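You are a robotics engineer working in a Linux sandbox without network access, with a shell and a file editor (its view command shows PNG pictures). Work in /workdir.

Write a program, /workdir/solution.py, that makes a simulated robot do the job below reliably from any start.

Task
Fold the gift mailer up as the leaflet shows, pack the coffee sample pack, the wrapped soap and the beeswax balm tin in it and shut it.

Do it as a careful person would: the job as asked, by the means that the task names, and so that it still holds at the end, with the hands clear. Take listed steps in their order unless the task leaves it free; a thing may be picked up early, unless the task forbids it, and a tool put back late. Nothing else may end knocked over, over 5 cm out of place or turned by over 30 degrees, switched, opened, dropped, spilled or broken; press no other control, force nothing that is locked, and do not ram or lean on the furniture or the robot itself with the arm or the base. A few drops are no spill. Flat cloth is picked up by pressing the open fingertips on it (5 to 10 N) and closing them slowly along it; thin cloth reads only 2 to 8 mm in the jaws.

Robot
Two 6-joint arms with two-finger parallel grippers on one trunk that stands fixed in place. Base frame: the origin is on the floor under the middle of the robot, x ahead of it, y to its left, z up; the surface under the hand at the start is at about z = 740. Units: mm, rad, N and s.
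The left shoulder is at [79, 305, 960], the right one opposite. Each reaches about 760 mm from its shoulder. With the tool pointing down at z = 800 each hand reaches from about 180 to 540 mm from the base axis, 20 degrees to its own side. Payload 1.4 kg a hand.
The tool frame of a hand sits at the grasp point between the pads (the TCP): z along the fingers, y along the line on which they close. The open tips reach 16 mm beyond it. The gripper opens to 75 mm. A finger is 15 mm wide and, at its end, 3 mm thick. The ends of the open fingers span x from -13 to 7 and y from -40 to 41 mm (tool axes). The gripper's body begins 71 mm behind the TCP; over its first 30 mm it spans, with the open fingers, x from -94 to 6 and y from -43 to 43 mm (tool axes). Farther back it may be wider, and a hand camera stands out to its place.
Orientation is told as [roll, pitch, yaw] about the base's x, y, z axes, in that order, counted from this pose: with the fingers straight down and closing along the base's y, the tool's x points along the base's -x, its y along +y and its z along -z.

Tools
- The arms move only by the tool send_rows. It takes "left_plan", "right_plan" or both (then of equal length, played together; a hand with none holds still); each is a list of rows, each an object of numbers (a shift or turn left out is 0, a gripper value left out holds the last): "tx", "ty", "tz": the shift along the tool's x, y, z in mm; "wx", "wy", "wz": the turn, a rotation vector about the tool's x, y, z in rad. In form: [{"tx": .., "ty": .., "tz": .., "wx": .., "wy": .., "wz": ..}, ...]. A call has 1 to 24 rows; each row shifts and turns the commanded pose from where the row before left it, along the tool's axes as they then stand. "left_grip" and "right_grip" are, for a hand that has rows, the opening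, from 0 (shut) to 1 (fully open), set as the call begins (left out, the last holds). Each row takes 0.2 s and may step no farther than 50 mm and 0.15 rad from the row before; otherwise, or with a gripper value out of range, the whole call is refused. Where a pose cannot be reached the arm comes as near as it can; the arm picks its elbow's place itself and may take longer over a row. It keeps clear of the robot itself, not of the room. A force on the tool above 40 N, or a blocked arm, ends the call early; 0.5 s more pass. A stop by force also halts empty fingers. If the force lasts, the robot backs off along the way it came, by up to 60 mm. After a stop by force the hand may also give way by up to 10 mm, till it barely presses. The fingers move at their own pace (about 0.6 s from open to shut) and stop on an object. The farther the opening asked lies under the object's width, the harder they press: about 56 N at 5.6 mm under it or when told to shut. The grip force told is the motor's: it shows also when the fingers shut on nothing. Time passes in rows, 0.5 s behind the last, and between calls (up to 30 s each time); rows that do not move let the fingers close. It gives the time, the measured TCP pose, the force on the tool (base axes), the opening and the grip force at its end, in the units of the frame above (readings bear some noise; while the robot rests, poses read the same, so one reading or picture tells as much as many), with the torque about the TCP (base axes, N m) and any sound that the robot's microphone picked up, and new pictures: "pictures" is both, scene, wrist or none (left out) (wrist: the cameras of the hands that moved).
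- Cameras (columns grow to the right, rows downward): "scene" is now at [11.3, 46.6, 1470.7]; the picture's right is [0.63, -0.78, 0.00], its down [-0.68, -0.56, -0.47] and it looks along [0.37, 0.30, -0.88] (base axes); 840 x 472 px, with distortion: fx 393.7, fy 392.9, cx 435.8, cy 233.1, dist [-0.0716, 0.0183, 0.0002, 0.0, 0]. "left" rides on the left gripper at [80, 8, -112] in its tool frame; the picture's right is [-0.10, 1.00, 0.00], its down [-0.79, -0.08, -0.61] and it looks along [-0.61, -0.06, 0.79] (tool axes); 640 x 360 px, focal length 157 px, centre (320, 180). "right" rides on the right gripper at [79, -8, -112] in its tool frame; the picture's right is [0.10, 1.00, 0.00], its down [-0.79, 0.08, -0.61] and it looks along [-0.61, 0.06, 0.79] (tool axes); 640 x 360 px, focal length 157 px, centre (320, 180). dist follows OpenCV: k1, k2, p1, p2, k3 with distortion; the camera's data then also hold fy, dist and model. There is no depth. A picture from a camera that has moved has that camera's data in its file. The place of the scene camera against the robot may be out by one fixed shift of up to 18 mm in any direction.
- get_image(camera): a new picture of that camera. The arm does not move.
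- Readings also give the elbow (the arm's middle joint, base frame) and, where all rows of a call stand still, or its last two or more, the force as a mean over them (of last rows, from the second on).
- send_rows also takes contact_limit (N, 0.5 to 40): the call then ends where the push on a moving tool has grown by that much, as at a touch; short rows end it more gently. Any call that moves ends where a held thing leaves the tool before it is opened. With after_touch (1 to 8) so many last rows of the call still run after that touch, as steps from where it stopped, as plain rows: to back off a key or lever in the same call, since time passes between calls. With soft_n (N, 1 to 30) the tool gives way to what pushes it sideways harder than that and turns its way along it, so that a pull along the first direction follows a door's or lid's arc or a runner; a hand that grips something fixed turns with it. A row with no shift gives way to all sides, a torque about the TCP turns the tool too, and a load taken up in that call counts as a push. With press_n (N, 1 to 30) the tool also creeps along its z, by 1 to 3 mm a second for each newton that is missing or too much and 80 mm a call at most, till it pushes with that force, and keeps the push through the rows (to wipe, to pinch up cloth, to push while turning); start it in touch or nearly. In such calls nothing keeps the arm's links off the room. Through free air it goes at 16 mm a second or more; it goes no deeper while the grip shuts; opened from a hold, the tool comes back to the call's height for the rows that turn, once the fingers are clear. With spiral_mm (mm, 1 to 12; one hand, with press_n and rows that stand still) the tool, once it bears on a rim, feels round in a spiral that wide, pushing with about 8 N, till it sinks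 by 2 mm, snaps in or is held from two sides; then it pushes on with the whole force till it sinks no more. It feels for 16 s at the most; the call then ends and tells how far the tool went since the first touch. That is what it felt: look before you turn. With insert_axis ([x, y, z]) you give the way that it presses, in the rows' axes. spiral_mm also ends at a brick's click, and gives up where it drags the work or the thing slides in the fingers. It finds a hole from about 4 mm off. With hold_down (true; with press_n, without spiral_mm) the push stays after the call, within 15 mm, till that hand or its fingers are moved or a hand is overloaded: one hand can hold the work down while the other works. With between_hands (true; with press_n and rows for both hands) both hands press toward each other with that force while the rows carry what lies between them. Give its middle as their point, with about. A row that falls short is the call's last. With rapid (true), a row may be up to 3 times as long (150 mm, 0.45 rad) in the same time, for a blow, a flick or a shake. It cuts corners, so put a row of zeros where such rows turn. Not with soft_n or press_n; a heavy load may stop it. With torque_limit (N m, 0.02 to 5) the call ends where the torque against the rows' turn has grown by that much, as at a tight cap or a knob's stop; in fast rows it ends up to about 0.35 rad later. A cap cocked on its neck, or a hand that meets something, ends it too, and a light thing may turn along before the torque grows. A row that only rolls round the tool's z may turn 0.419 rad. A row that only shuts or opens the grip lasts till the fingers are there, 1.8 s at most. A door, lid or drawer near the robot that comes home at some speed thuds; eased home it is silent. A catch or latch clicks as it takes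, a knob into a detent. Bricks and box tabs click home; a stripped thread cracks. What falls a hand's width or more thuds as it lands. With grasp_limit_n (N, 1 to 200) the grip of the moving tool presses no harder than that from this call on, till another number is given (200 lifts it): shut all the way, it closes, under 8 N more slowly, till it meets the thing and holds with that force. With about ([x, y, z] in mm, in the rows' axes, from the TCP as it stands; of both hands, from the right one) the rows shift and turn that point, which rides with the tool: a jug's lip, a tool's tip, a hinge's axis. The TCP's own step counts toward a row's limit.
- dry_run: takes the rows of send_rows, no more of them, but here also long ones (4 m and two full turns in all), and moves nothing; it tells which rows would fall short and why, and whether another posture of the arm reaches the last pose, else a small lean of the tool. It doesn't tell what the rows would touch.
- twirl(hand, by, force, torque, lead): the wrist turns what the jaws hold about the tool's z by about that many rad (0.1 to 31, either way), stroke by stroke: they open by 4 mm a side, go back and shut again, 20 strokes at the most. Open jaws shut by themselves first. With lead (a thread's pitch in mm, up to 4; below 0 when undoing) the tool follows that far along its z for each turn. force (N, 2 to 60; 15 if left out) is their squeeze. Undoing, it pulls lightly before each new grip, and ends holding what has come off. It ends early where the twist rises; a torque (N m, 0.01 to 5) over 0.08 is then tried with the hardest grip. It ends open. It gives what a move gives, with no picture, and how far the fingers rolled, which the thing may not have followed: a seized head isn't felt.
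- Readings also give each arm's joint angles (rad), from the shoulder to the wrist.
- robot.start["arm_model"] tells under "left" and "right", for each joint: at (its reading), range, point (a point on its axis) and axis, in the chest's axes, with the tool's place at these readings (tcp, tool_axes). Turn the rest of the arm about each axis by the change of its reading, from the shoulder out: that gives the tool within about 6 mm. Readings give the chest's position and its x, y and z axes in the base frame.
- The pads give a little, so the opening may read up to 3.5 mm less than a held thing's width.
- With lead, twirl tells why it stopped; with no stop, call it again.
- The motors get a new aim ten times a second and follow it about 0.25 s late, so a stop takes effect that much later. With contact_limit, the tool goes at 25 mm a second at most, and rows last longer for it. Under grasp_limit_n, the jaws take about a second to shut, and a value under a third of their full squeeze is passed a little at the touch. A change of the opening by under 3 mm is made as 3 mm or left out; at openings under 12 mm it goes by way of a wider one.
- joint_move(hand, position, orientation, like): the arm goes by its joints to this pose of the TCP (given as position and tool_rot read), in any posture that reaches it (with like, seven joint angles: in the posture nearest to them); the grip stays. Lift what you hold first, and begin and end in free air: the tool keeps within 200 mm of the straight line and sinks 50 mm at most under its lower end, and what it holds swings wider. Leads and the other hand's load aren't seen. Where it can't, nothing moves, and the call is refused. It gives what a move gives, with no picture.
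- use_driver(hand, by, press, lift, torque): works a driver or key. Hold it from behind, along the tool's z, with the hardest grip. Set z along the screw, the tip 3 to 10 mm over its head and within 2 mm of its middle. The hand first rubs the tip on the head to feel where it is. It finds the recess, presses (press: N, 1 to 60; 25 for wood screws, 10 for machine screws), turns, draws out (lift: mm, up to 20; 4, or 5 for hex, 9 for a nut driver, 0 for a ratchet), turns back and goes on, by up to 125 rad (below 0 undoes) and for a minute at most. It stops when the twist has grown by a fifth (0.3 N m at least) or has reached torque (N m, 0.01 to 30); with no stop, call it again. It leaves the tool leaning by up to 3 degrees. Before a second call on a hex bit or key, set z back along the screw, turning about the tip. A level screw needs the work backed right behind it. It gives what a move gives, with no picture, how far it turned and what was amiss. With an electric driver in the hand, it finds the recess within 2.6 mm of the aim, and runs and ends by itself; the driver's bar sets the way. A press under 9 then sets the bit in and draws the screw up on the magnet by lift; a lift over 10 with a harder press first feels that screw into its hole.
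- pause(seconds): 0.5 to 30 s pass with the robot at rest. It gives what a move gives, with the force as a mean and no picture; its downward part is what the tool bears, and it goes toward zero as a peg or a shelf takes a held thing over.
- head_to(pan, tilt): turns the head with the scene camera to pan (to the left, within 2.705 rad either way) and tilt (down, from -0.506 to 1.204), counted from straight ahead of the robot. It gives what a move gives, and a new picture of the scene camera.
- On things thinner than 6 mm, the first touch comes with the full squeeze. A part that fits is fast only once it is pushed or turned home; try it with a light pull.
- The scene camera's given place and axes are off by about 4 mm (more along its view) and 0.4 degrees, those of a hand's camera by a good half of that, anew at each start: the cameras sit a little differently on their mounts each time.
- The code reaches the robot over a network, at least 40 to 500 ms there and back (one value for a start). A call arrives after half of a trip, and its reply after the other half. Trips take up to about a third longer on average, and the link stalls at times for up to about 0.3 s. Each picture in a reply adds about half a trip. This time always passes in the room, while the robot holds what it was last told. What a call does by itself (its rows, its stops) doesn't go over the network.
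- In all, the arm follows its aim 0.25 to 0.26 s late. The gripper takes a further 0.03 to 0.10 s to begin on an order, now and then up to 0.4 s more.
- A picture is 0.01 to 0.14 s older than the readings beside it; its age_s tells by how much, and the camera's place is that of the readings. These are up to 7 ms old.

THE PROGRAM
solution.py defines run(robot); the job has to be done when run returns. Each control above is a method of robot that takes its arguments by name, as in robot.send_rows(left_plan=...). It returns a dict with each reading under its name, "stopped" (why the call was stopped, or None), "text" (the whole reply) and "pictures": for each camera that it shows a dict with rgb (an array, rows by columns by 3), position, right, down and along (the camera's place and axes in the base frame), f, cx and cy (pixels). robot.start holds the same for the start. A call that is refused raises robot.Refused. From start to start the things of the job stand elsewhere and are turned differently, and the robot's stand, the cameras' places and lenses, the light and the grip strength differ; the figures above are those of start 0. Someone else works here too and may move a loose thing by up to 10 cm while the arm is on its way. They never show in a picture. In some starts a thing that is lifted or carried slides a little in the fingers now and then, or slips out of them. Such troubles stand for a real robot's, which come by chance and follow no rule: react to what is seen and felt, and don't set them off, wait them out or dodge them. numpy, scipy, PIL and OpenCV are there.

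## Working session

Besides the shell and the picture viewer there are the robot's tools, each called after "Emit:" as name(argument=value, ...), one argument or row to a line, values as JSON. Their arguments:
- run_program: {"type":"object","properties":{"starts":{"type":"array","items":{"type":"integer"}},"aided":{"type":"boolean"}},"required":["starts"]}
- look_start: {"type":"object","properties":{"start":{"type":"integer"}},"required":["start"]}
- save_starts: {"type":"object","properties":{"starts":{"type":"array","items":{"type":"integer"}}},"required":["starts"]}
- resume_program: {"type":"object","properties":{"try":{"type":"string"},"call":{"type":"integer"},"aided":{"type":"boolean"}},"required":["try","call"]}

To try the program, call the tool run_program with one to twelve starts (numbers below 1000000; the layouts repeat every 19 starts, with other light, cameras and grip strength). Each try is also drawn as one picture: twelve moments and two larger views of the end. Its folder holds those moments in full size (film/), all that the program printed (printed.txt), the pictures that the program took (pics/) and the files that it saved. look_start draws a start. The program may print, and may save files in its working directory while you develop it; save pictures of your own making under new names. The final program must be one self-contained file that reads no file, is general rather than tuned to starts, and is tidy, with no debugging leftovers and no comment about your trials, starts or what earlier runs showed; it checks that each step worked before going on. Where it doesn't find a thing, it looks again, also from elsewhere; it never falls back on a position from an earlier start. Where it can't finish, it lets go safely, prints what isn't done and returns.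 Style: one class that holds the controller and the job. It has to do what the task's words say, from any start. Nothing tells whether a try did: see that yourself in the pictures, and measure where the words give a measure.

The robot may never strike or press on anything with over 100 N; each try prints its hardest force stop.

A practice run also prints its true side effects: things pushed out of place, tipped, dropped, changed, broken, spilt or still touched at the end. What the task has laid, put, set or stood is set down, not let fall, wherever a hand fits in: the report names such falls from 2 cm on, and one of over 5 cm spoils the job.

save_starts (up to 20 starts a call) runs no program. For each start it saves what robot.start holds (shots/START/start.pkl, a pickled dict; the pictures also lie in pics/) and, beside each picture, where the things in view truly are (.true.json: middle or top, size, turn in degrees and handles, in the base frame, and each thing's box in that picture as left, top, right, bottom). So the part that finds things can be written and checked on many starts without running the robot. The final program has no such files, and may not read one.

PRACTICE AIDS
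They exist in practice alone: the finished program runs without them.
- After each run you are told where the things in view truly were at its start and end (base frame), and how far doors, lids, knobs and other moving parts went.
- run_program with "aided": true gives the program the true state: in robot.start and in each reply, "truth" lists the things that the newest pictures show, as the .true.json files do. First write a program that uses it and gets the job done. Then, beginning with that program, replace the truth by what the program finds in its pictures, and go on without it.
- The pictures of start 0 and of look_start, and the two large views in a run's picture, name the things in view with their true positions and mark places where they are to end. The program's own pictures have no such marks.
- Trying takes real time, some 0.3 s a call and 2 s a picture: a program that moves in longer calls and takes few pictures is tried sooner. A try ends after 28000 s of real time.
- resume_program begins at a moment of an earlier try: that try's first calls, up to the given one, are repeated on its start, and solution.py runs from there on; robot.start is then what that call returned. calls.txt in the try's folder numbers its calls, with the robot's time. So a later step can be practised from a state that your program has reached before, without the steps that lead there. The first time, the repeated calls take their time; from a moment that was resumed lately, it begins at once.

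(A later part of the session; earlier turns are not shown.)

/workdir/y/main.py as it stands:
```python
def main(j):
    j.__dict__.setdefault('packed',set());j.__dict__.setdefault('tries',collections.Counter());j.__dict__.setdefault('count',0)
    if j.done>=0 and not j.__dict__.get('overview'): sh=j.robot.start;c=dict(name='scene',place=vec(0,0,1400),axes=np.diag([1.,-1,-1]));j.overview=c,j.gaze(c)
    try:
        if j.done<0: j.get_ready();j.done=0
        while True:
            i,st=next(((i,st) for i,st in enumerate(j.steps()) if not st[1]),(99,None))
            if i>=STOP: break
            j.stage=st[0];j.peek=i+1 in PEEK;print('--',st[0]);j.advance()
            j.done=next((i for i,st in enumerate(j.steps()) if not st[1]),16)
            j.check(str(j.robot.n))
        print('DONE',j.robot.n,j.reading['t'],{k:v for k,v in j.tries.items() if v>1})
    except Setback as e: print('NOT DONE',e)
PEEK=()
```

```bash
cd /workdir && cat src/e_motion.py src/f_place.py src/y_job.py src/z_run.py
```

```text
    # ---- Moving

    def tip(self, hand, pad=0.):
        """Where the fingertip truly is; pad is its distance from the middle, along the tool's y."""
        tcp, tool = self.forward(hand, self.posture(hand))[:2]
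        return self.to_box(tcp + tool @ vec(0, pad, TIP))

    def tool(self, hand):
        return self.heading().T @ self.forward(hand, self.posture(hand))[1]

    def levers(self, hand, q, point):
        """How a point on the tool moves for each joint's turn, in the mailer's axes."""
        _, _, pivots, axes = self.forward(hand, q)
        return np.cross(axes, self.to_world(point) - pivots) @ self.heading(), axes

    def spring(self, hand, point):
        """The soft arm's stiffness at a point on the tool, as a matrix."""
        levers = self.levers(hand, self.posture(hand), point)[0]
        return np.linalg.inv(levers.T @ (levers / STIFFNESS[:, None]) / 1000)

    def command(self, hand, point, tool, force=(0, 0, 0), pad=0.):
        """The joint command under which the soft arm has its fingertip at the point while it pushes with the force,
        and the room that this leaves to the arm's limits and to the platform."""
        tool = self.heading() @ tool
        q, room = self.inverse(hand, self.to_world(point) - tool @ vec(0, pad, TIP), tool)
        levers, axes = self.levers(hand, q, point)
        give = levers @ vec(*force) / 1000 / STIFFNESS
        excess = max(np.linalg.norm(give @ levers) / np.clip(16 + 6 * np.linalg.norm(force), 50, 120),
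                     np.linalg.norm(give @ axes) / .34)
        q = q - np.radians(self[hand]) + give / max(excess, 1)      # a larger lag would count as a blocked arm
        limits = self.chain[hand]['limits']
        to_limits = np.degrees(np.minimum(q - limits[:, 0], limits[:, 1] - q).min())
        return q, min(room, to_limits, (self.platform_gap(hand, q) - 17) / 2)

    def solve(self, hand, point, tool, *force, pad=0.):
        """The joint command for a pose, with the tool turned a little about its fingertip if it is out of reach else."""
        for give in (0, 2, 4, 7, 10, 14, 19):
            q, room = max((self.command(hand, point, turned(axis, give) @ tool, *force, pad=pad)
                           for axis in (AXES if give else [UP])), key=lambda option: option[1])
            if room > 0:
                return q
        raise Setback(f'the {hand} hand cannot reach {np.round(self.to_world(point))}')

    def play(self, paths, step=40., grips=None, **options):
        """Takes the hands together through lists of joint commands; grips are openings in mm."""
        length = max(map(len, paths.values()))
        goals = [{hand: path[min(index, len(path) - 1)] for hand, path in paths.items()} for index in range(length)]
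        options.update({hand + '_grip': float(opening) / 75 for hand, opening in (grips or {}).items()})
        stops, held = 0, dict(self.aim)
        while goals:
            plans, ends = self.rows(goals, step)
            self.send(**{hand + '_plan': plan[:24] for hand, plan in plans.items()}, **options)
            if self.reading['stopped'] or 'out of reach' in self.reading['text']:
                stops += 1 if 'held thing' in str(self.reading['stopped']) else 3
                self.aim.update({hand: self.joints(hand) for hand in paths})
                if stops > 5:
                    raise Setback('an arm was stopped')
                nearest = np.argmin([sum(np.abs(goal[hand] - self.aim[hand]).sum() for hand in paths) for goal in goals])
                goals = [{**held, **goal} for goal in goals[nearest:]]      # a stop slackens the resting hand, too
            else:
                reached, self.aim = ends[:24][-1][0], {**self.aim, **ends[:24][-1][1]}
                goals = goals[reached:]

    def rows(self, goals, step):
        """Rows for each hand and, for each row, how many goals are reached by then and the commands at its end."""
        plans, ends, last = {hand: [] for hand in goals[0]}, [], self.aim
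        for index, goal in enumerate(goals):
            count = max(self.rows_needed(hand, last[hand], q, step) for hand, q in goal.items())
            lines = {hand: np.linspace(last[hand], q, count + 1) for hand, q in goal.items()}
            for hand, line in lines.items():
                poses = [self.forward(hand, q)[:2] for q in line]
                for (here, tool), (there, next_tool) in zip(poses, poses[1:]):
                    values = np.r_[tool.T @ (there - here), rotvec(tool.T @ next_tool)]
                    plans[hand].append(dict(zip(('tx', 'ty', 'tz', 'wx', 'wy', 'wz'), map(float, values))))
            ends += [(index + k // count, {hand: line[k] for hand, line in lines.items()}) for k in range(1, count + 1)]
            last = goal
        return plans, ends

    def rows_needed(self, hand, start, goal, step):
        poses = [self.forward(hand, q)[:2] for q in np.linspace(start, goal, 7)]
        need = max(max(np.linalg.norm(b[0] - a[0]) / step, np.linalg.norm(rotvec(a[1].T @ b[1])) / .14)
                   for a, b in zip(poses, poses[1:]))
        return max(1, int(np.ceil(6 * need)))

    def move(self, hand, *ways, pad=0., grip=None, **options):
        """One hand goes through ways of (point, tool axes[, force])."""
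        self.play({hand: [self.solve(hand, *way, pad=pad) for way in ways]},
                  grips=None if grip is None else {hand: grip}, **options)

    def steer(self, hand, point, tool, force=(0, 0, 0), pad=0., within=1.5, most=3., tries=3, **options):
        """Goes to a pose, then makes up for what the soft arm falls short by, with so many newtons at most."""
        extra = np.zeros(3)
        for _ in range(tries):
            self.move(hand, (point, tool, force + extra), pad=pad, **options)
            error = point - self.tip(hand, pad)
            if np.linalg.norm(error) < within:
                break
            extra = capped(extra + self.spring(hand, point) @ error, most)
        return error

    def follow(self, hand, way, knots, holder=None, share=1., pad=0., boost=3.):
        """Pushes a fingertip through way(*knot) for these knots, never far ahead of where it has got to, while the
        other hand, at the holder's point, takes up that share of the push. Tells whether it got to the end."""
        other = HANDS[hand == 'left']
        knots = np.concatenate([np.linspace(a, b, 30) for a, b in zip(knots, knots[1:])])
        points = np.array([way(*knot)[0] for knot in knots])
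        run = np.r_[0, np.cumsum(np.linalg.norm(np.diff(points, axis=0), axis=1))]

        def at(distance):
            return way(*(np.interp(distance, run, column) for column in knots.T))

        reached, push, sideways, stalls = 0, 0, np.zeros(3), 0
        for _ in range(int(run[-1] / 2.3) + 6):
            goal = min(reached + 7, run[-1])
            point, tool, force = at(goal)
            heading = unit(point - at(goal - 3)[0])
            force = force + push * heading + sideways
            paths = {hand: [self.solve(hand, point, tool, force, pad=pad)]}
            if holder:
                paths[other] = [self.solve(other, *holder[:2], holder[2] - share * force * (1, 1, 0))]
            self.play(paths, step=12)
            error = point - self.tip(hand, pad)
            short = error @ heading
            if goal - short > run[-1] - 2:
                return True
            stalls = stalls + 1 if push >= boost and goal - short < reached + 1 else 0
            if stalls > 1:
                break
            push = np.clip(push + .15 * short, -1, boost)
            sideways = capped(sideways + .5 * self.spring(hand, point) @ (error - short * heading), 2)
            reached = max(goal - short, 0)
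        return False

    def grip(self, hand, opening, limit=200):
        """Opens or shuts the fingers while the arm rests. Tells the opening reached."""
        self.send(**{hand + '_plan': [{}] * 3, hand + '_grip': opening / 75}, grasp_limit_n=limit)
        return self.reading[hand + '_opening']

    def send(self, **call):
        self.note(self.robot.send_rows(**call))

    def wait(self, seconds):
        self.note(self.robot.pause(seconds=seconds))

    def note(self, reply):
        self.reading = reply
        self.clicks += reply['text'].count('click')
        if reply['stopped']:
            self.aim = {hand: self.joints(hand) for hand in HANDS}

    def park(self, poses):
        """Takes the hands out of the scene camera's view of the work."""
        for _ in range(3):
            try:
                return self.play({hand: [self.inverse(hand, *pose)[0]] for hand, pose in poses.items()})
            except self.troubles:
                self.withdraw()
        raise Setback('the arms do not get out of the way')

    # ---- Bringing the mailer to where it can be worked on

    def footprint(self, angles=None):
        """Points of the mailer's edges as seen from above, as complex numbers in its own frame."""
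        frames, rim = list((self.frames() if angles is None else panel_frames(angles)).values()), self.rim[::3]
        return np.array([level(frames[int(panel)][0][:, :2] @ (x, y) + frames[int(panel)][1]) for x, y, _, _, panel, _ in rim])

    def clearance(self, poses, points, things=('board', 'leaflet')):
        """How far these points of the mailer stay from the other things on the table, for each of its poses."""
        places = poses[..., :1] + 1j * poses[..., 1:2] + points * np.exp(1j * np.radians(poses[..., 2:]))
        cells = self.cells(places)
        cells = tuple(np.clip(np.round(part), 0, 300).astype(int) for part in (cells.real, cells.imag))
        return np.min([self.free[thing][cells] for thing in things], (0, -1))

    def station(self, stage):
        """The pose for a stage that is nearest to its best one while the mailer and the worksites round it are free."""
        best, least, most, worksites, _ = STATIONS[stage]
        poses = np.stack(np.meshgrid(*np.linspace(least, most, 11).T), -1).reshape(-1, 3)
        room = self.clearance(poses, np.r_[self.footprint(), worksites])
        return poses[np.argmax(np.minimum(room, 16) - .15 * np.linalg.norm((poses - best) * (1, 1, 3), axis=1))]

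    def route(self, goal):
        """Poses by way of which the mailer gets to the goal, with a detour where it would brush something."""
        start, points = self['box'], self.footprint()
        turn = (goal[2] - start[2] + 180) % 360 - 180
        middle = complex(points.real.max() + points.real.min(), points.imag.max() + points.imag.min()) / 2
        first, last = (complex(x, y) + middle * np.exp(1j * np.radians(yaw)) for x, y, yaw in (start, goal))
        shares = np.linspace(0, 1, 41)
        ticks = np.arange(-150, 151, 15)
        detours = (ticks[:, None] + 1j * ticks).reshape(-1, 1)
        options = []
        for delay in (0, .15):
            yaws = start[2] + turn * np.clip((shares - delay) / (1 - 2 * delay), 0, 1)
            places = first + (last - first) * shares + detours * np.minimum(np.minimum(shares, 1 - shares) / .15, 1)
            places -= middle * np.exp(1j * np.radians(yaws))
            options.append(np.stack(np.broadcast_arrays(places.real, places.imag, yaws), -1))
        options = np.concatenate(options)
        room = self.clearance(options, points)
        cramped = (np.maximum(np.minimum(np.linspace(room[0, 0], room[0, -1], 41) - 3, 22) - room, 0) ** 2).mean(1)
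        astray = (np.maximum(330 - options[..., 0], 0) + np.maximum(options[..., 1] - 290, 0)).mean(1)
        length = np.linalg.norm(np.diff(options[..., :2], axis=1), axis=2).sum(1)
        return options[np.argmin(cramped + .2 * astray + .03 * length)]

    def bring(self, stage):
        """Moves the mailer to its station for a stage, unless it is well enough placed."""
        _, least, most, worksites, _ = STATIONS[stage]
        goal = self.station(stage)
        for strokes in range(12):
            self.state[SLOT['box']][2] -= 360 * np.round((self['box'][2] - goal[2]) / 360)
            outside = np.abs(self['box'] - np.clip(self['box'], least, most)) * (1, 1, 3)
            room, best_room = self.clearance(np.array([self['box'], goal]), np.r_[self.footprint(), worksites])
            if outside.max() < 3 + strokes and room > min(best_room, 14) - 6 - strokes:
                return
            self.attempt('move the mailer', self.carry if self['front wall'] > 60 else self.drag, self.route(goal))
            self.survey()
        raise Setback('the mailer does not get to where it is worked on')

    def along(self, poses, make):
        """What make() gives with the mailer at each of these poses."""
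        here, results = self['box'], []
        try:
            for pose in poses:
                self.state[SLOT['box']] = pose
                results.append(make())
        finally:
            self.state[SLOT['box']] = here
        return results

    def polar(self, hand, point):
        """Distance and bearing, in the mailer's axes, of a point from an arm's foot."""
        offset = point - self.to_box(self.chain[hand]['points'][0])
        return np.hypot(*offset[:2]), np.degrees(np.arctan2(offset[1], offset[0]))

    def reaching(self, hand, point, aside):
        """Axes of a tool that leans back as far as its reach demands, its camera aside or towards the arm's foot."""
        distance, bearing = self.polar(hand, point)
        lean = np.clip((distance - 420) / 5, 5, 45 if aside else 30)
        camera = 180 if not aside else 90 if hand == 'left' else -90
        return attitude(bearing + camera, -lean * cos(bearing), -lean * sin(bearing))

    def drag_points(self, poses):
        """Two flat spots of the blank, far apart, which the hands reach at all these poses. None where there are none."""
        flat = [index for index, (turn, _) in enumerate(self.frames().values()) if turn[2, 2] > .997]
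        grid = np.array([(x, y) for x in range(-180, 181, 30) for y in range(-75, 230, 30)], float)
        around = grid[:, None] + [(-13, -13), (-13, 13), (13, -13), (13, 13), (0, 0)]
        options = {hand: [] for hand in HANDS}
        for point in np.c_[grid, np.full(len(grid), CARD)][np.isin(self.panel_at(around), flat).all(1)]:
            places = np.array(self.along(poses, lambda: self.to_world(point)))
            for hand, side in zip(HANDS, (1, -1)):
                if places[:, 0].min() < 275 or side * (places[:, 1].mean() - poses[:, 1].mean()) < -40:
                    continue
                reach = max(self.along(poses, lambda: self.polar(hand, point)[0]))
                commands, rooms = zip(*self.along(poses, lambda: self.command(
                    hand, point, self.reaching(hand, point, reach > 570), (0, 0, -6))))
                if min(rooms) > 7:
                    worth = side * places[:, 1].mean() - .5 * max(reach - 520, 0) - .3 * abs(places[:, 0].mean() - 380)
                    options[hand].append((worth, point, reach > 570, commands))
        pairs = [(left, right) for left in options['left'] for right in options['right']
                 if 130 < np.linalg.norm(left[1] - right[1]) < 290]
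        for pair in sorted(pairs, key=lambda pair: -pair[0][0] - pair[1][0]):
            if min(map(self.arm_gap, pair[0][3], pair[1][3])) > 30:
                return {hand: option[1:3] for hand, option in zip(HANDS, pair)}

    def drag(self, route):
        """Slides the flat blank along the first part of a route, with a fingertip of each hand pressed on it.
        The tips slip a little on the card, so they go somewhat farther than the blank has to."""
        route = route[0] + 1.25 * (route - route[0])
        run = np.cumsum(np.linalg.norm(np.diff(route, axis=0) * (.25, .25, 1), axis=1))
        for most in (75, 50, 25):
            poses = route[:2 + np.searchsorted(run, run[-1] / np.ceil(run[-1] / most) - .01)]
            spots = self.drag_points(poses[np.linspace(0, len(poses) - 1, 4).astype(int)])
            if spots:
                break
        else:
            raise Setback('the hands do not both reach the blank')

        def way(hand, height=0., force=(0, 0, 0)):
            point, aside = spots[hand]
            return point + height * UP, self.reaching(hand, point, aside), force

        self.play({hand: [self.solve(hand, *way(hand, height)) for height in (170, 90)] for hand in HANDS},
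                  grips={hand: 0 for hand in HANDS})
        self.look(*HANDS)
        poses = poses + np.linspace(self['box'] - poses[0], (0, 0, 0), len(poses))
        poses = poses[np.linspace(0, len(poses) - 1, 10).round().astype(int)]
        self.play({hand: [self.solve(hand, *way(hand, 8))] for hand in HANDS}, step=25)
        self.play({hand: [self.solve(hand, *way(hand, 0, -push * UP)) for push in (3, 9)] for hand in HANDS}, step=8)
        paths = {}
        for hand in HANDS:
            headings = iter(unit(np.gradient(self.along(poses, lambda: self.to_world(spots[hand][0])), axis=0)))
            paths[hand] = self.along(poses, lambda: self.solve(
                hand, *way(hand, 0, 4.6 * next(headings) @ self.heading() - 9 * UP)))
        self.state[SLOT['box']] = poses[0] + .8 * (poses[-1] - poses[0])
        with contextlib.suppress(Setback):
            self.play(paths, step=12)
        self.play({hand: [self.solve(hand, self.tip(hand) + height * UP, self.tool(hand)) for height in (3, 70)]
                   for hand in HANDS}, step=20)

    def carry(self, route):
        """Takes the mailer by its front wall and slides it along a route."""
        def way(height=0.):
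            angle = self['front wall']
            return arc(-35, -1, angle, 26) + height * UP, turned(X, 90 - angle) @ attitude(180, -18)

        self.park({'right': PARKED['right']})
        self.move('left', way(190), way(90), grip=40)
        self.look('left')
        self.move('left', way(45))
        self.steer('left', *way(), within=3)
        self.grip('left', 0, 25)
        self.wait(.8)
        if not 1 < self.reading['left_opening'] < 6:
            raise Setback('the front wall is not in the fingers')
        poses = route[::3].tolist() + [route[-1]]
        self.play({'left': self.along(poses, lambda: self.solve('left', *way(3)))}, step=25)
        self.state[SLOT['box']] = route[-1]
        self.move('left', way())
        self.grip('left', 40)
        self.move('left', way(60), way(190))

    # ---- The job

    def get_ready(self):
        """Finds the blank, the goods and what is in the way, from another angle if need be."""
        self.park(PARKED)
        start = self.state.copy(), self.covariance.copy()
        for pan in PANS:
            self.turn_head(pan)
            shot = self.shoot('scene')
            self.state, self.covariance = start[0].copy(), start[1].copy()
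            self.expect('box', (380, 180, 0), 1)
            if self.search_mailer(shot, np.arange(-180, 180, 4), 300) > .7:
                self.balance(shot)
                if self.find_goods(shot):
                    row = np.array([level(place) for place, _ in self.goods.values()])
                    first, last = row[list(np.unravel_index(np.abs(row - row[:, None]).argmax(), (3, 3)))]
                    self.board = (first + last) / 2, (last - first) / abs(last - first)
                    return self.map_table(shot)
        raise Setback('the mailer and the goods are not all to be seen')

    def withdraw(self):
        """Lets go of whatever the hands touch and takes them up and away."""
        for hand in HANDS:
            tip, tool, opening = self.tip(hand), self.tool(hand), self.reading[hand + '_opening']
            out = tip - 70 * tool[:, 2] + 10 * UP
            with contextlib.suppress(*self.troubles):
                self.play({hand: [self.joints(hand)]}, step=15)
                if self.reading[hand + '_grip_force'] > 3 and opening > 1:
                    self.grip(hand, min(opening + 16, 75))
                for point in (out, vec(*out[:2], max(out[2], 190))) * bool(tip[2] < 220):
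                    self.move(hand, (point, tool), step=25)

    def attempt(self, what, action, *values):
        try:
            action(*values)
        except self.troubles as setback:
            print(f'Could not {what} this time: {setback}.')
            self.withdraw()

    def steps(self):
        """The steps in their order: what each is called, whether it is done, its stage, what does it, and the
        creases that it changes."""
        def step(what, done, stage, action, *values, creases=()):
            return what, done, stage, functools.partial(action, *values), creases

        walls = ['front wall', 'back wall']
        raised = min(self[wall] for wall in walls) > 68 or self['right front ear'] > 30
        yield step('make room', self.roomy, None, self.make_room)
        yield step('prise up the front wall', self['front wall'] > 11, 'walls', self.prise, 'front wall', -30,
                   creases=['front wall'])
        yield step('prise up the tuck flap', self['tuck flap'] > 13 or self['back wall'] > 20, 'walls', self.prise,
                   'tuck flap', -20, creases=['tuck flap'])
        yield step('raise the walls', raised, 'walls', self.raise_walls, creases=walls + ['lid'])
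        for side, name in (1, 'right'), (-1, 'left'):
            ears = [f'{name} front ear', f'{name} back ear']
            done = min(self[ear] for ear in ears) > SET or self[f'{name} outer wall'] > 30
            yield step(f'fold in the {name} ears', done, 'sides', self.fold_ears, side, creases=ears)
        for side, name in (-1, 'left'), (1, 'right'):
            yield step(f'roll the {name} side wall', name in self.locked, 'sides', self.roll_side, side,
                       creases=[f'{name} {crease}' for crease in LOCKED])
        for name in GOODS:
            yield step(f'pack the {name}', name in self.packed, 'packing', self.pack, name)
        lowered = self['lid'] > 62
        creased = lowered or self['tuck flap'] > 60
        yield step('fold in the right wing', creased or self['right lid wing'] > 80, 'packing', self.fold_wing, 1,
                   creases=['right lid wing'])
        yield step('crease the tuck flap', creased or self['left lid wing'] > 40, 'packing', self.crease_tuck,
                   creases=['tuck flap'])
        yield step('fold in the left wing', lowered or self['left lid wing'] > 80, 'packing', self.fold_wing, -1,
                   creases=['left lid wing'])
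        yield step('shut the lid', self.home and self['lid'] > 84, 'packing', self.shut, creases=['lid', 'tuck flap'])
        yield step('put the board back', abs(self.displaced) < 20, None, self.put_board_back)

    def advance(self):
        """Works at the first step that is not done, and looks at what came of it. Tells whether there was one."""
        what, _, stage, action, creases = next((step for step in self.steps() if not step[1]), [None] * 5)
        if what:
            self.tries[what] += 1
            if self.tries[what] > 6:
                raise Setback(f'six tries to {what} have failed')
            if stage:
                self.bring(stage)
            self.attempt(what, action)
            self.survey(creases)
        return bool(what)

    def work(self):
        try:
            self.get_ready()
            while self.advance():
                pass
        except self.troubles as setback:
            print(f'Giving up: {setback}.')
            self.withdraw()
            print('Not done:', ', '.join(what for what, done, *_ in self.steps() if not done) + '.')
        else:
            print('The mailer is folded, packed and shut.')


def run(robot):
    MailerJob(robot).work()
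```

```bash
cd /workdir && grep -n "^--\|^== check" runs/102_start10/dev.txt | tail -6 | cut -c1-200; tail -32 runs/102_start10/trace.txt | tr -s ' ' | cut -c1-110
```

```text
118:-- crease the tuck flap
123:== checkpoint 574 574 box [400. 111. -81.] err [-0.8 -2.3 -0.5] fw=90 bw=91 tf=67(64) lwt=82 rlw=88 row=90 rwt=84 riw=95
124:-- fold in the left wing
129:== checkpoint 612 612 box [398. 112. -82.] err [-0.5 -2.1 -0.7] fw=90 bw=90 tf=64 llw=91 lwt=82 rlw=88 row=90 rwt=84 riw=95
130:-- shut the lid
135:== checkpoint 659 659  fw=89 l=91 low=90 lwt=82 liw=97(104) rlw=89(85) row=90 rwt=84 riw=95
625 l [-86. -9. 54.] r [ -1. 40. 159.] 0.0 40.1 [0.2, 1.3, 15.6] [-3.2, -1.8, 0.7]
626 l [-86. -8. 54.] r [ 1. 40. 153.] 0.0 40.1 [-2.3, 2.3, 17.4] [1.0, 0.9, 3.0]
627 l [-86. -10. 53.] r [ 1. 40. 148.] 0.0 40.1 [-3.3, 0.9, 15.4] [4.8, 4.7, 4.8]
628 l [-86. -9. 53.] r [ 1. 40. 145.] 0.0 40.1 [0.8, 1.4, 14.2] [-3.3, -1.3, 4.2]
629 l [-86. -9. 54.] r [ 7. 32. 130.] 0.0 40.1 [0.4, 1.0, 14.9] [-0.8, -1.3, 1.4]
630 l [-86. -9. 54.] r [ 7. 34. 130.] 0.0 29.8 [0.6, 1.2, 14.9] [-1.4, 0.0, 2.1]
631 l [-86. -9. 54.] r [ 5. 32. 130.] 0.0 29.6 [1.4, 1.5, 16.3] [0.8, -0.1, 2.0]
632 l [-86. -9. 54.] r [ 4. 28. 130.] 0.0 29.8 [2.4, 2.0, 13.3] [2.2, 1.4, 2.1]
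633 l [-86. -9. 54.] r [ 4. 24. 129.] 0.0 30.0 [-1.0, 2.6, 16.0] [3.7, 2.8, 2.7]
634 l [-86. -8. 54.] r [ 3. 20. 129.] 0.0 30.0 [-0.5, 2.0, 16.0] [3.1, 2.3, 2.9]
635 l [-86. -8. 54.] r [ 3. 17. 127.] 0.0 30.0 [-0.7, 2.7, 16.3] [3.1, 1.7, 2.3]
636 l [-86. -9. 54.] r [ 3. 14. 127.] 0.0 30.2 [-2.7, 3.0, 15.0] [3.7, 2.6, 3.8]
637 l [-86. -8. 54.] r [ 3. 11. 125.] 0.0 30.2 [-2.1, 2.3, 16.1] [3.4, 1.1, 3.5]
638 l [-86. -8. 54.] r [ 3. 8. 123.] 0.0 30.2 [-0.6, 2.0, 15.6] [4.1, 2.7, 4.3]
639 l [-86. -8. 54.] r [ 3. 5. 122.] 0.0 30.2 [-0.8, 2.6, 16.4] [2.6, 1.3, 4.7]
640 l [-86. -9. 54.] r [ 3. 1. 120.] 0.0 30.2 [-1.4, 0.8, 14.3] [2.0, 1.1, 4.5]
641 l [-86. -8. 54.] r [ 3. -2. 116.] 0.0 30.2 [-0.4, 2.7, 15.5] [2.5, 0.1, 5.6]
642 l [-86. -8. 54.] r [ 3. -7. 112.] 0.0 30.0 [-0.3, 3.1, 17.2] [3.1, 2.4, 4.2]
643 l [-86. -8. 54.] r [ 3. -12. 107.] 0.0 30.0 [1.4, 2.8, 16.7] [2.0, 3.8, 5.4]
644 l [-86. -9. 54.] r [ 2. -18. 98.] 0.0 30.0 [-0.8, 1.6, 15.8] [-2.1, -3.6, 4.1]
645 l [-86. -9. 53.] r [ 2. -22. 91.] 0.0 30.0 [-0.1, 2.2, 15.0] [0.9, -0.1, 4.7]
646 l [-86. -9. 53.] r [ 3. -23. 85.] 0.0 30.0 [0.7, 2.2, 15.4] [-0.2, 0.1, 4.6]
647 l [-86. -9. 53.] r [ 3. -25. 80.] 0.0 30.0 [0.3, 1.2, 16.1] [-1.4, -0.7, 4.8]
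648 l [-86. -10. 53.] r [ 3. -27. 76.] 0.0 30.0 [-1.7, 2.4, 16.0] [-1.7, -2.0, 6.4]
649 l [-86. -10. 53.] r [ 3. -33. 75.] 0.0 29.6 [-1.9, 2.8, 15.9] [-1.7, -1.6, 1.8]
650 l [-86. -8. 54.] r [ 4. -36. 69.] 0.0 29.6 [-2.8, 0.9, 16.2] [-3.0, -2.7, 2.1]
651 l [-86. -9. 54.] r [ 4. -36. 57.] 0.0 29.4 [-2.4, 2.4, 15.2] [-1.8, -2.6, 4.3]
652 l [-86. -8. 54.] r [ 6. -35. 55.] 0.0 29.4 [-1.0, 1.7, 15.6] [-0.5, -0.7, 12.2]
653 l [-86. -8. 54.] r [ 6. -35. 55.] 0.0 29.4 [-1.3, 2.4, 15.3] [-0.3, -0.2, 11.5]
654 l [-86. -9. 54.] r [ 59. -33. 165.] 0.0 29.4 [-0.2, 3.4, 16.3] [0.4, 1.6, 0.4]
655 l [-136. -37. 169.] r [ 60. -33. 164.] 0.0 29.4 [1.8, 0.0, -1.1] [0.2, 1.7, 0.3]
656 l [-327. 21. 235.] r [181. -48. 237.] 0.0 29.4 [-2.0, -2.0, -1.8] [-4.7, -3.0, -2.1]
```

```bash
cd /workdir && cat y/base.py y/main.py > y/run.py; python mk.py y/run.py 99; cat src/h_pack.py src/f_room.py
```

```text
    # ---- Packing

    def ground(self, place):
        """Height of what one of the goods lies on at this place."""
        x, y, _ = np.abs(self.to_box(place))
        on_board = (level(place) - self.board[0]) / self.board[1]
        if x < 80 and y < 48:
            return CARD
        return BOARD[2] * (abs(on_board.real) < BOARD[0] / 2 and abs(on_board.imag) < BOARD[1] / 2)

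    def locate(self, name, shot, radius):
        """Looks for one of the goods within this distance of where it was. Tells whether it showed."""
        score, place, bearing = self.spot(name, shot, self.goods[name][0], radius, 2.)
        if score > .55:
            place = onto(self.corrected(shot), place, self.to_world(UP * (self.ground(place) + THICK))[2])
            score, *self.goods[name] = self.spot(name, shot, place, 8, 1.)
        return score > .55

    def is_packed(self, name):
        """Finds one of the goods anywhere on the table, and tells whether it lies well inside the mailer."""
        self.park(PARKED)
        shot = self.shoot('scene')
        if not (self.locate(name, shot, 30) or self.locate(name, shot, 130) or self.locate(name, shot, 400)):
            raise Setback(f'the {name} is not to be seen')
        x, y, _ = self.to_box(self.goods[name][0])
        return abs(x) < 62 and abs(y - 4) < 30

    def grasps(self, name, hand, place, least):
        """Ways (worth, hand, lean, camera) to take one of the goods across its width, as it has to go into the mailer,
        that leave the arm at least so much room and keep the camera clear of the mailer."""
        (length, width), bearing = GOODS[name][0], self.goods[name][1]
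        point, options = self.to_box(place) - 12 * UP, []
        for lean in (36, 44, 28, 20, 12, 4):
            for camera in bearing - self['box'][2] + np.arange(0, 360, 15 if length == width else 180):
                tool = leaning(camera, lean)
                room = min(self.command(hand, point + height * UP, tool)[1] for height in (0, 75))
                x, y, _ = np.abs(point + tool @ (self.mount[hand][0] - TIP * UP))
                if room > least and (x > 155 or y > 90):
                    options.append((min(room, 30) / 3 - abs(lean - 36), hand, lean, camera))
        return options

    def pack(self, name):
        """Picks one of the goods up and sets it down in its place in the mailer."""
        if not self.is_packed(name):
            self.set_down(name, *self.pick_up(name))
            if not self.is_packed(name):
                raise Setback(f'the {name} does not lie in the mailer')
        self.packed.add(name)

    def check_grip(self, name, hand):
        if abs(self.reading[hand + '_opening'] - GOODS[name][0][1]) > 7:
            raise Setback(f'the {name} is not in the fingers')

    def pick_up(self, name):
        """Takes one of the goods across its width. Tells with which hand and at what lean."""
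        length, width = GOODS[name][0]
        for hand, least in ('right', 2), ('right', -30), ('left', 2):
            options = self.grasps(name, hand, self.goods[name][0], least)
            if options:
                break
        else:
            raise Setback(f'the {name} is out of reach')
        _, hand, lean, camera = max(options)

        def above(height):
            place, bearing = self.goods[name]
            turn = camera + (length != width) * ((bearing - self['box'][2] - camera + 90) % 180 - 90)
            return self.to_box(place) + (height - THICK) * UP, leaning(turn, lean)

        self.move(hand, above(190), grip=min(width + 24, 75), grasp_limit_n=200)
        self.move(hand, above(100), step=30)
        if not self.locate(name, self.shoot(hand), 36):
            raise Setback(f'the {name} is no longer where it was')
        self.move(hand, above(40), step=30)
        if self.spot(name, self.shoot(hand), self.goods[name][0], 8, 1.)[0] < .55:
            raise Setback(f'the {name} has been moved')
        self.steer(hand, *above(24), step=20)
        point, tool = above(7)
        self.steer(hand, point, tool, step=10)
        self.move(hand, (point - 8 * UP, tool), (point - 8 * UP, tool, -4 * UP), step=6)
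        point[2] = self.tip(hand)[2] + 3
        self.move(hand, (point + 3 * UP, tool))
        self.steer(hand, point, tool, within=1)
        self.grip(hand, 0, 25)
        self.wait(.6)
        self.check_grip(name, hand)
        self.move(hand, (point + 20 * UP, tool), step=10)
        self.check_grip(name, hand)
        self.move(hand, (point + 75 * UP, tool), step=20)
        return hand, lean

    def set_down(self, name, hand, lean):
        """Lowers what the hand holds into its place. The tin goes in last, midway between the other two."""
        (length, width), _, slot, (camera, tilt) = GOODS[name]
        final = np.clip(lean, 32, 40)
        point = vec(*slot, CARD + 4 + (width * sin(abs(tilt)) + length * sin(abs(final - lean))) / 2)
        if len(self.packed) == 2:
            point[0] += np.mean([self.to_box(self.goods[other][0])[0] - GOODS[other][2][0] for other in self.packed])

        def way(back, height, lean):
            toward = np.exp(1j * np.radians(camera))
            return point + solid(back * toward, height), attitude(camera, *solid(complex(lean, tilt) * toward)[:2])

        gate = [(vec(240, -45, 95), way(0, 0, 40)[1])] * bool(self.tip(hand)[0] > 90)
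        self.move(hand, *gate, way(30, 78, 46), step=25)
        self.check_grip(name, hand)
        self.look(hand, 'scene')
        self.steer(hand, *way(6, 66, 46), step=15)
        self.check_grip(name, hand)
        self.move(hand, way(2, 28, 40), step=15)
        self.steer(hand, *way(0, 0, final), step=10, most=1.5)
        self.grip(hand, self.reading[hand + '_opening'] + 6)
        self.goods[name] = self.to_world((*point[:2], CARD + THICK)), self['box'][2] + 90
        self.move(hand, way(6, 28, final), way(25, 70, 46), way(80, 125, 46), (vec(70, -70, 195), way(0, 0, 30)[1]), step=20)

    # ---- Making room

    def shove(self, shift, rear, front=None):
        """Slides the mailer or the board by the shift, with both open fingertips set against the middle of its rear.
        Where they do not reach the rear of the board, they press on its front and pull."""
        shift = solid(shift) @ self.heading()
        ahead, bearing = unit(shift), np.angle(level(shift), True)
        point = self.to_box(solid(rear)) * (1, 1, 0) + 12 * (front is None) * UP
        strokes = [(0, bearing, point - 28 * ahead, point + shift - 7 * ahead, 2.5 * ahead - 1.5 * UP)]
        stances = [(-12, 0), (0, 0)]
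        if front is not None:
            point = self.to_box(solid(front)) * (1, 1, 0) + BOARD[2] * UP - 10 * ahead
            strokes.append((-15, bearing + 180, point, point + 1.15 * shift, 4.5 * ahead - 10 * UP))
            stances += itertools.product((12, 24, 34), (0, 180))
        options = []
        for hand, (lean, turn), (worth, camera, start, end, force) in itertools.product(HANDS, stances, strokes):
            tool = leaning(camera + turn, lean)
            room = min(self.command(hand, place, tool)[1] for place in (start + 180 * UP, start, end, end + 90 * UP))
            options.append((worth + min(room, 20) - abs(lean - 12) / 4 + turn / 45, hand, tool, start, end, force))
        _, hand, tool, start, end, force = max(options, key=lambda option: option[0])
        self.park(WATCHING)
        self.look(*HANDS)
        self.park(PARKED)
        self.move(hand, (start + 180 * UP, tool), (start + 60 * UP, tool), grip=72, grasp_limit_n=200)
        self.steer(hand, start + 25 * UP, tool, step=20, within=3)
        self.move(hand, (start + 15 * UP, tool), step=10)
        sag = (self.tip(hand) - start - 15 * UP) * UP
        self.move(hand, (start - sag, tool), (start - sag, tool, -4 * UP), step=8)
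        start[2] = end[2] = self.tip(hand)[2] + 1 - sag[2]
        self.move(hand, (start, tool, force * UP), step=8)
        self.follow(hand, lambda share: (start + share * (end - start), tool, force), [(0,), (1,)], boost=5)
        point = self.tip(hand) - 10 * ahead * (force[2] > -5)
        self.move(hand, (point + 3 * UP, tool), (point + 50 * UP, tool), step=15)
        self.move(hand, (point + 180 * UP, tool))

    def shove_board(self, shift):
        """Slides the board along its length (a real shift) or across it (an imaginary one), and finds it again."""
        middle, axis = self.board
        half = axis * shift / abs(shift) * BOARD[bool(shift.imag)] / 2
        self.shove(axis * shift, middle - half, middle + half)
        self.board = middle + axis * shift, axis
        self.find_board()
        self.displaced += self.board[0] - middle

    def find_board(self):
        """Fits the board's outline to a scene picture, near where it should lie, and maps the table anew."""
        self.park(PARKED)
        shot = self.shoot('scene')
        middle, axis = self.board
        ridges = self.ridges(self.corrected(shot), solid(middle, TABLE + BOARD[2]), 100)
        rim, along = board_rim()
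        _, shift, axis = max(((*overlay(ridges, rim * turn, along * turn, np.abs(along)), turn)
                              for turn in axis * np.exp(1j * np.radians(np.arange(-30, 31, 2)))), key=lambda fit: fit[0])
        self.board = middle + shift, axis
        self.map_table(shot)

    def suits(self, shift, margin):
        """Whether the board, shifted so, leaves every station free by the margin and has the goods in easy reach."""
        offset = solid(shift)
        for best, _, most, worksites, angles in STATIONS.values():
            poses = np.array([(best[0] - 2 * nearer, most[1] - margin, best[2]) for nearer in (0, margin)]) - offset
            if self.clearance(poses, np.r_[self.footprint(angles), worksites], ['board']).min() < 10:
                return False
        return self.along([np.add(STATIONS['packing'][0], (0, -margin / 2, 0))], lambda: all(
            self.grasps(name, 'right', place + offset, 2 + margin / 3) for name, (place, _) in self.goods.items()))[0]

    def make_room(self):
        """Pushes the board with the goods aside, by no more than is needed, if it is in the way or too far off."""
        middle, axis = self.board
        rim, blank = middle + axis * board_rim()[0], self.footprint()
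        ticks = np.arange(-220, 221, 20)
        shifts = sorted((ticks[:, None] + 1j * ticks).ravel(), key=lambda shift: abs(shift.real) + abs(shift.imag))
        for shift in [] if self.suits(0j, 15 * bool(self.displaced)) else shifts[1:]:
            offsets = solid(axis * np.r_[np.linspace(0, 1j * shift.imag, 5), np.linspace(1j * shift.imag, shift, 8)])
            rooms = self.clearance(self['box'] - offsets, blank, ['board']), self.clearance(offsets, rim, ['leaflet', 'clutter'])
            if ((rim + axis * shift).real.min() > 200 and all(room.min() >= min(room[0] - 5, 15) for room in rooms)
                    and self.suits(axis * shift, 30)):
                self.find_board()
                self.shove_board(1j * shift.imag or shift)
                if not self.find_goods(self.shoot('scene')):
                    raise Setback('the goods are not all to be seen')
                return
        self.roomy = True

    def put_board_back(self):
        """Pushes the board back to where it lay, after the shut mailer if that is in its way."""
        self.find_board()
        offsets, left = solid(np.linspace(0, self.displaced, 8)), -self.heading()[:, 0]
        for aside in range(0, 300, 20):
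            if self.clearance(self['box'] + aside * left + offsets, self.footprint(), ['board']).min() > 5:
                break
        shift = -self.displaced / self.board[1]
        if aside:
            self.shove((aside + 25) * level(left), level(self.to_world((90, 0, 0))))
        else:
            self.shove_board(shift.real + 0j if abs(shift.real) > 14 else 1j * shift.imag)
```

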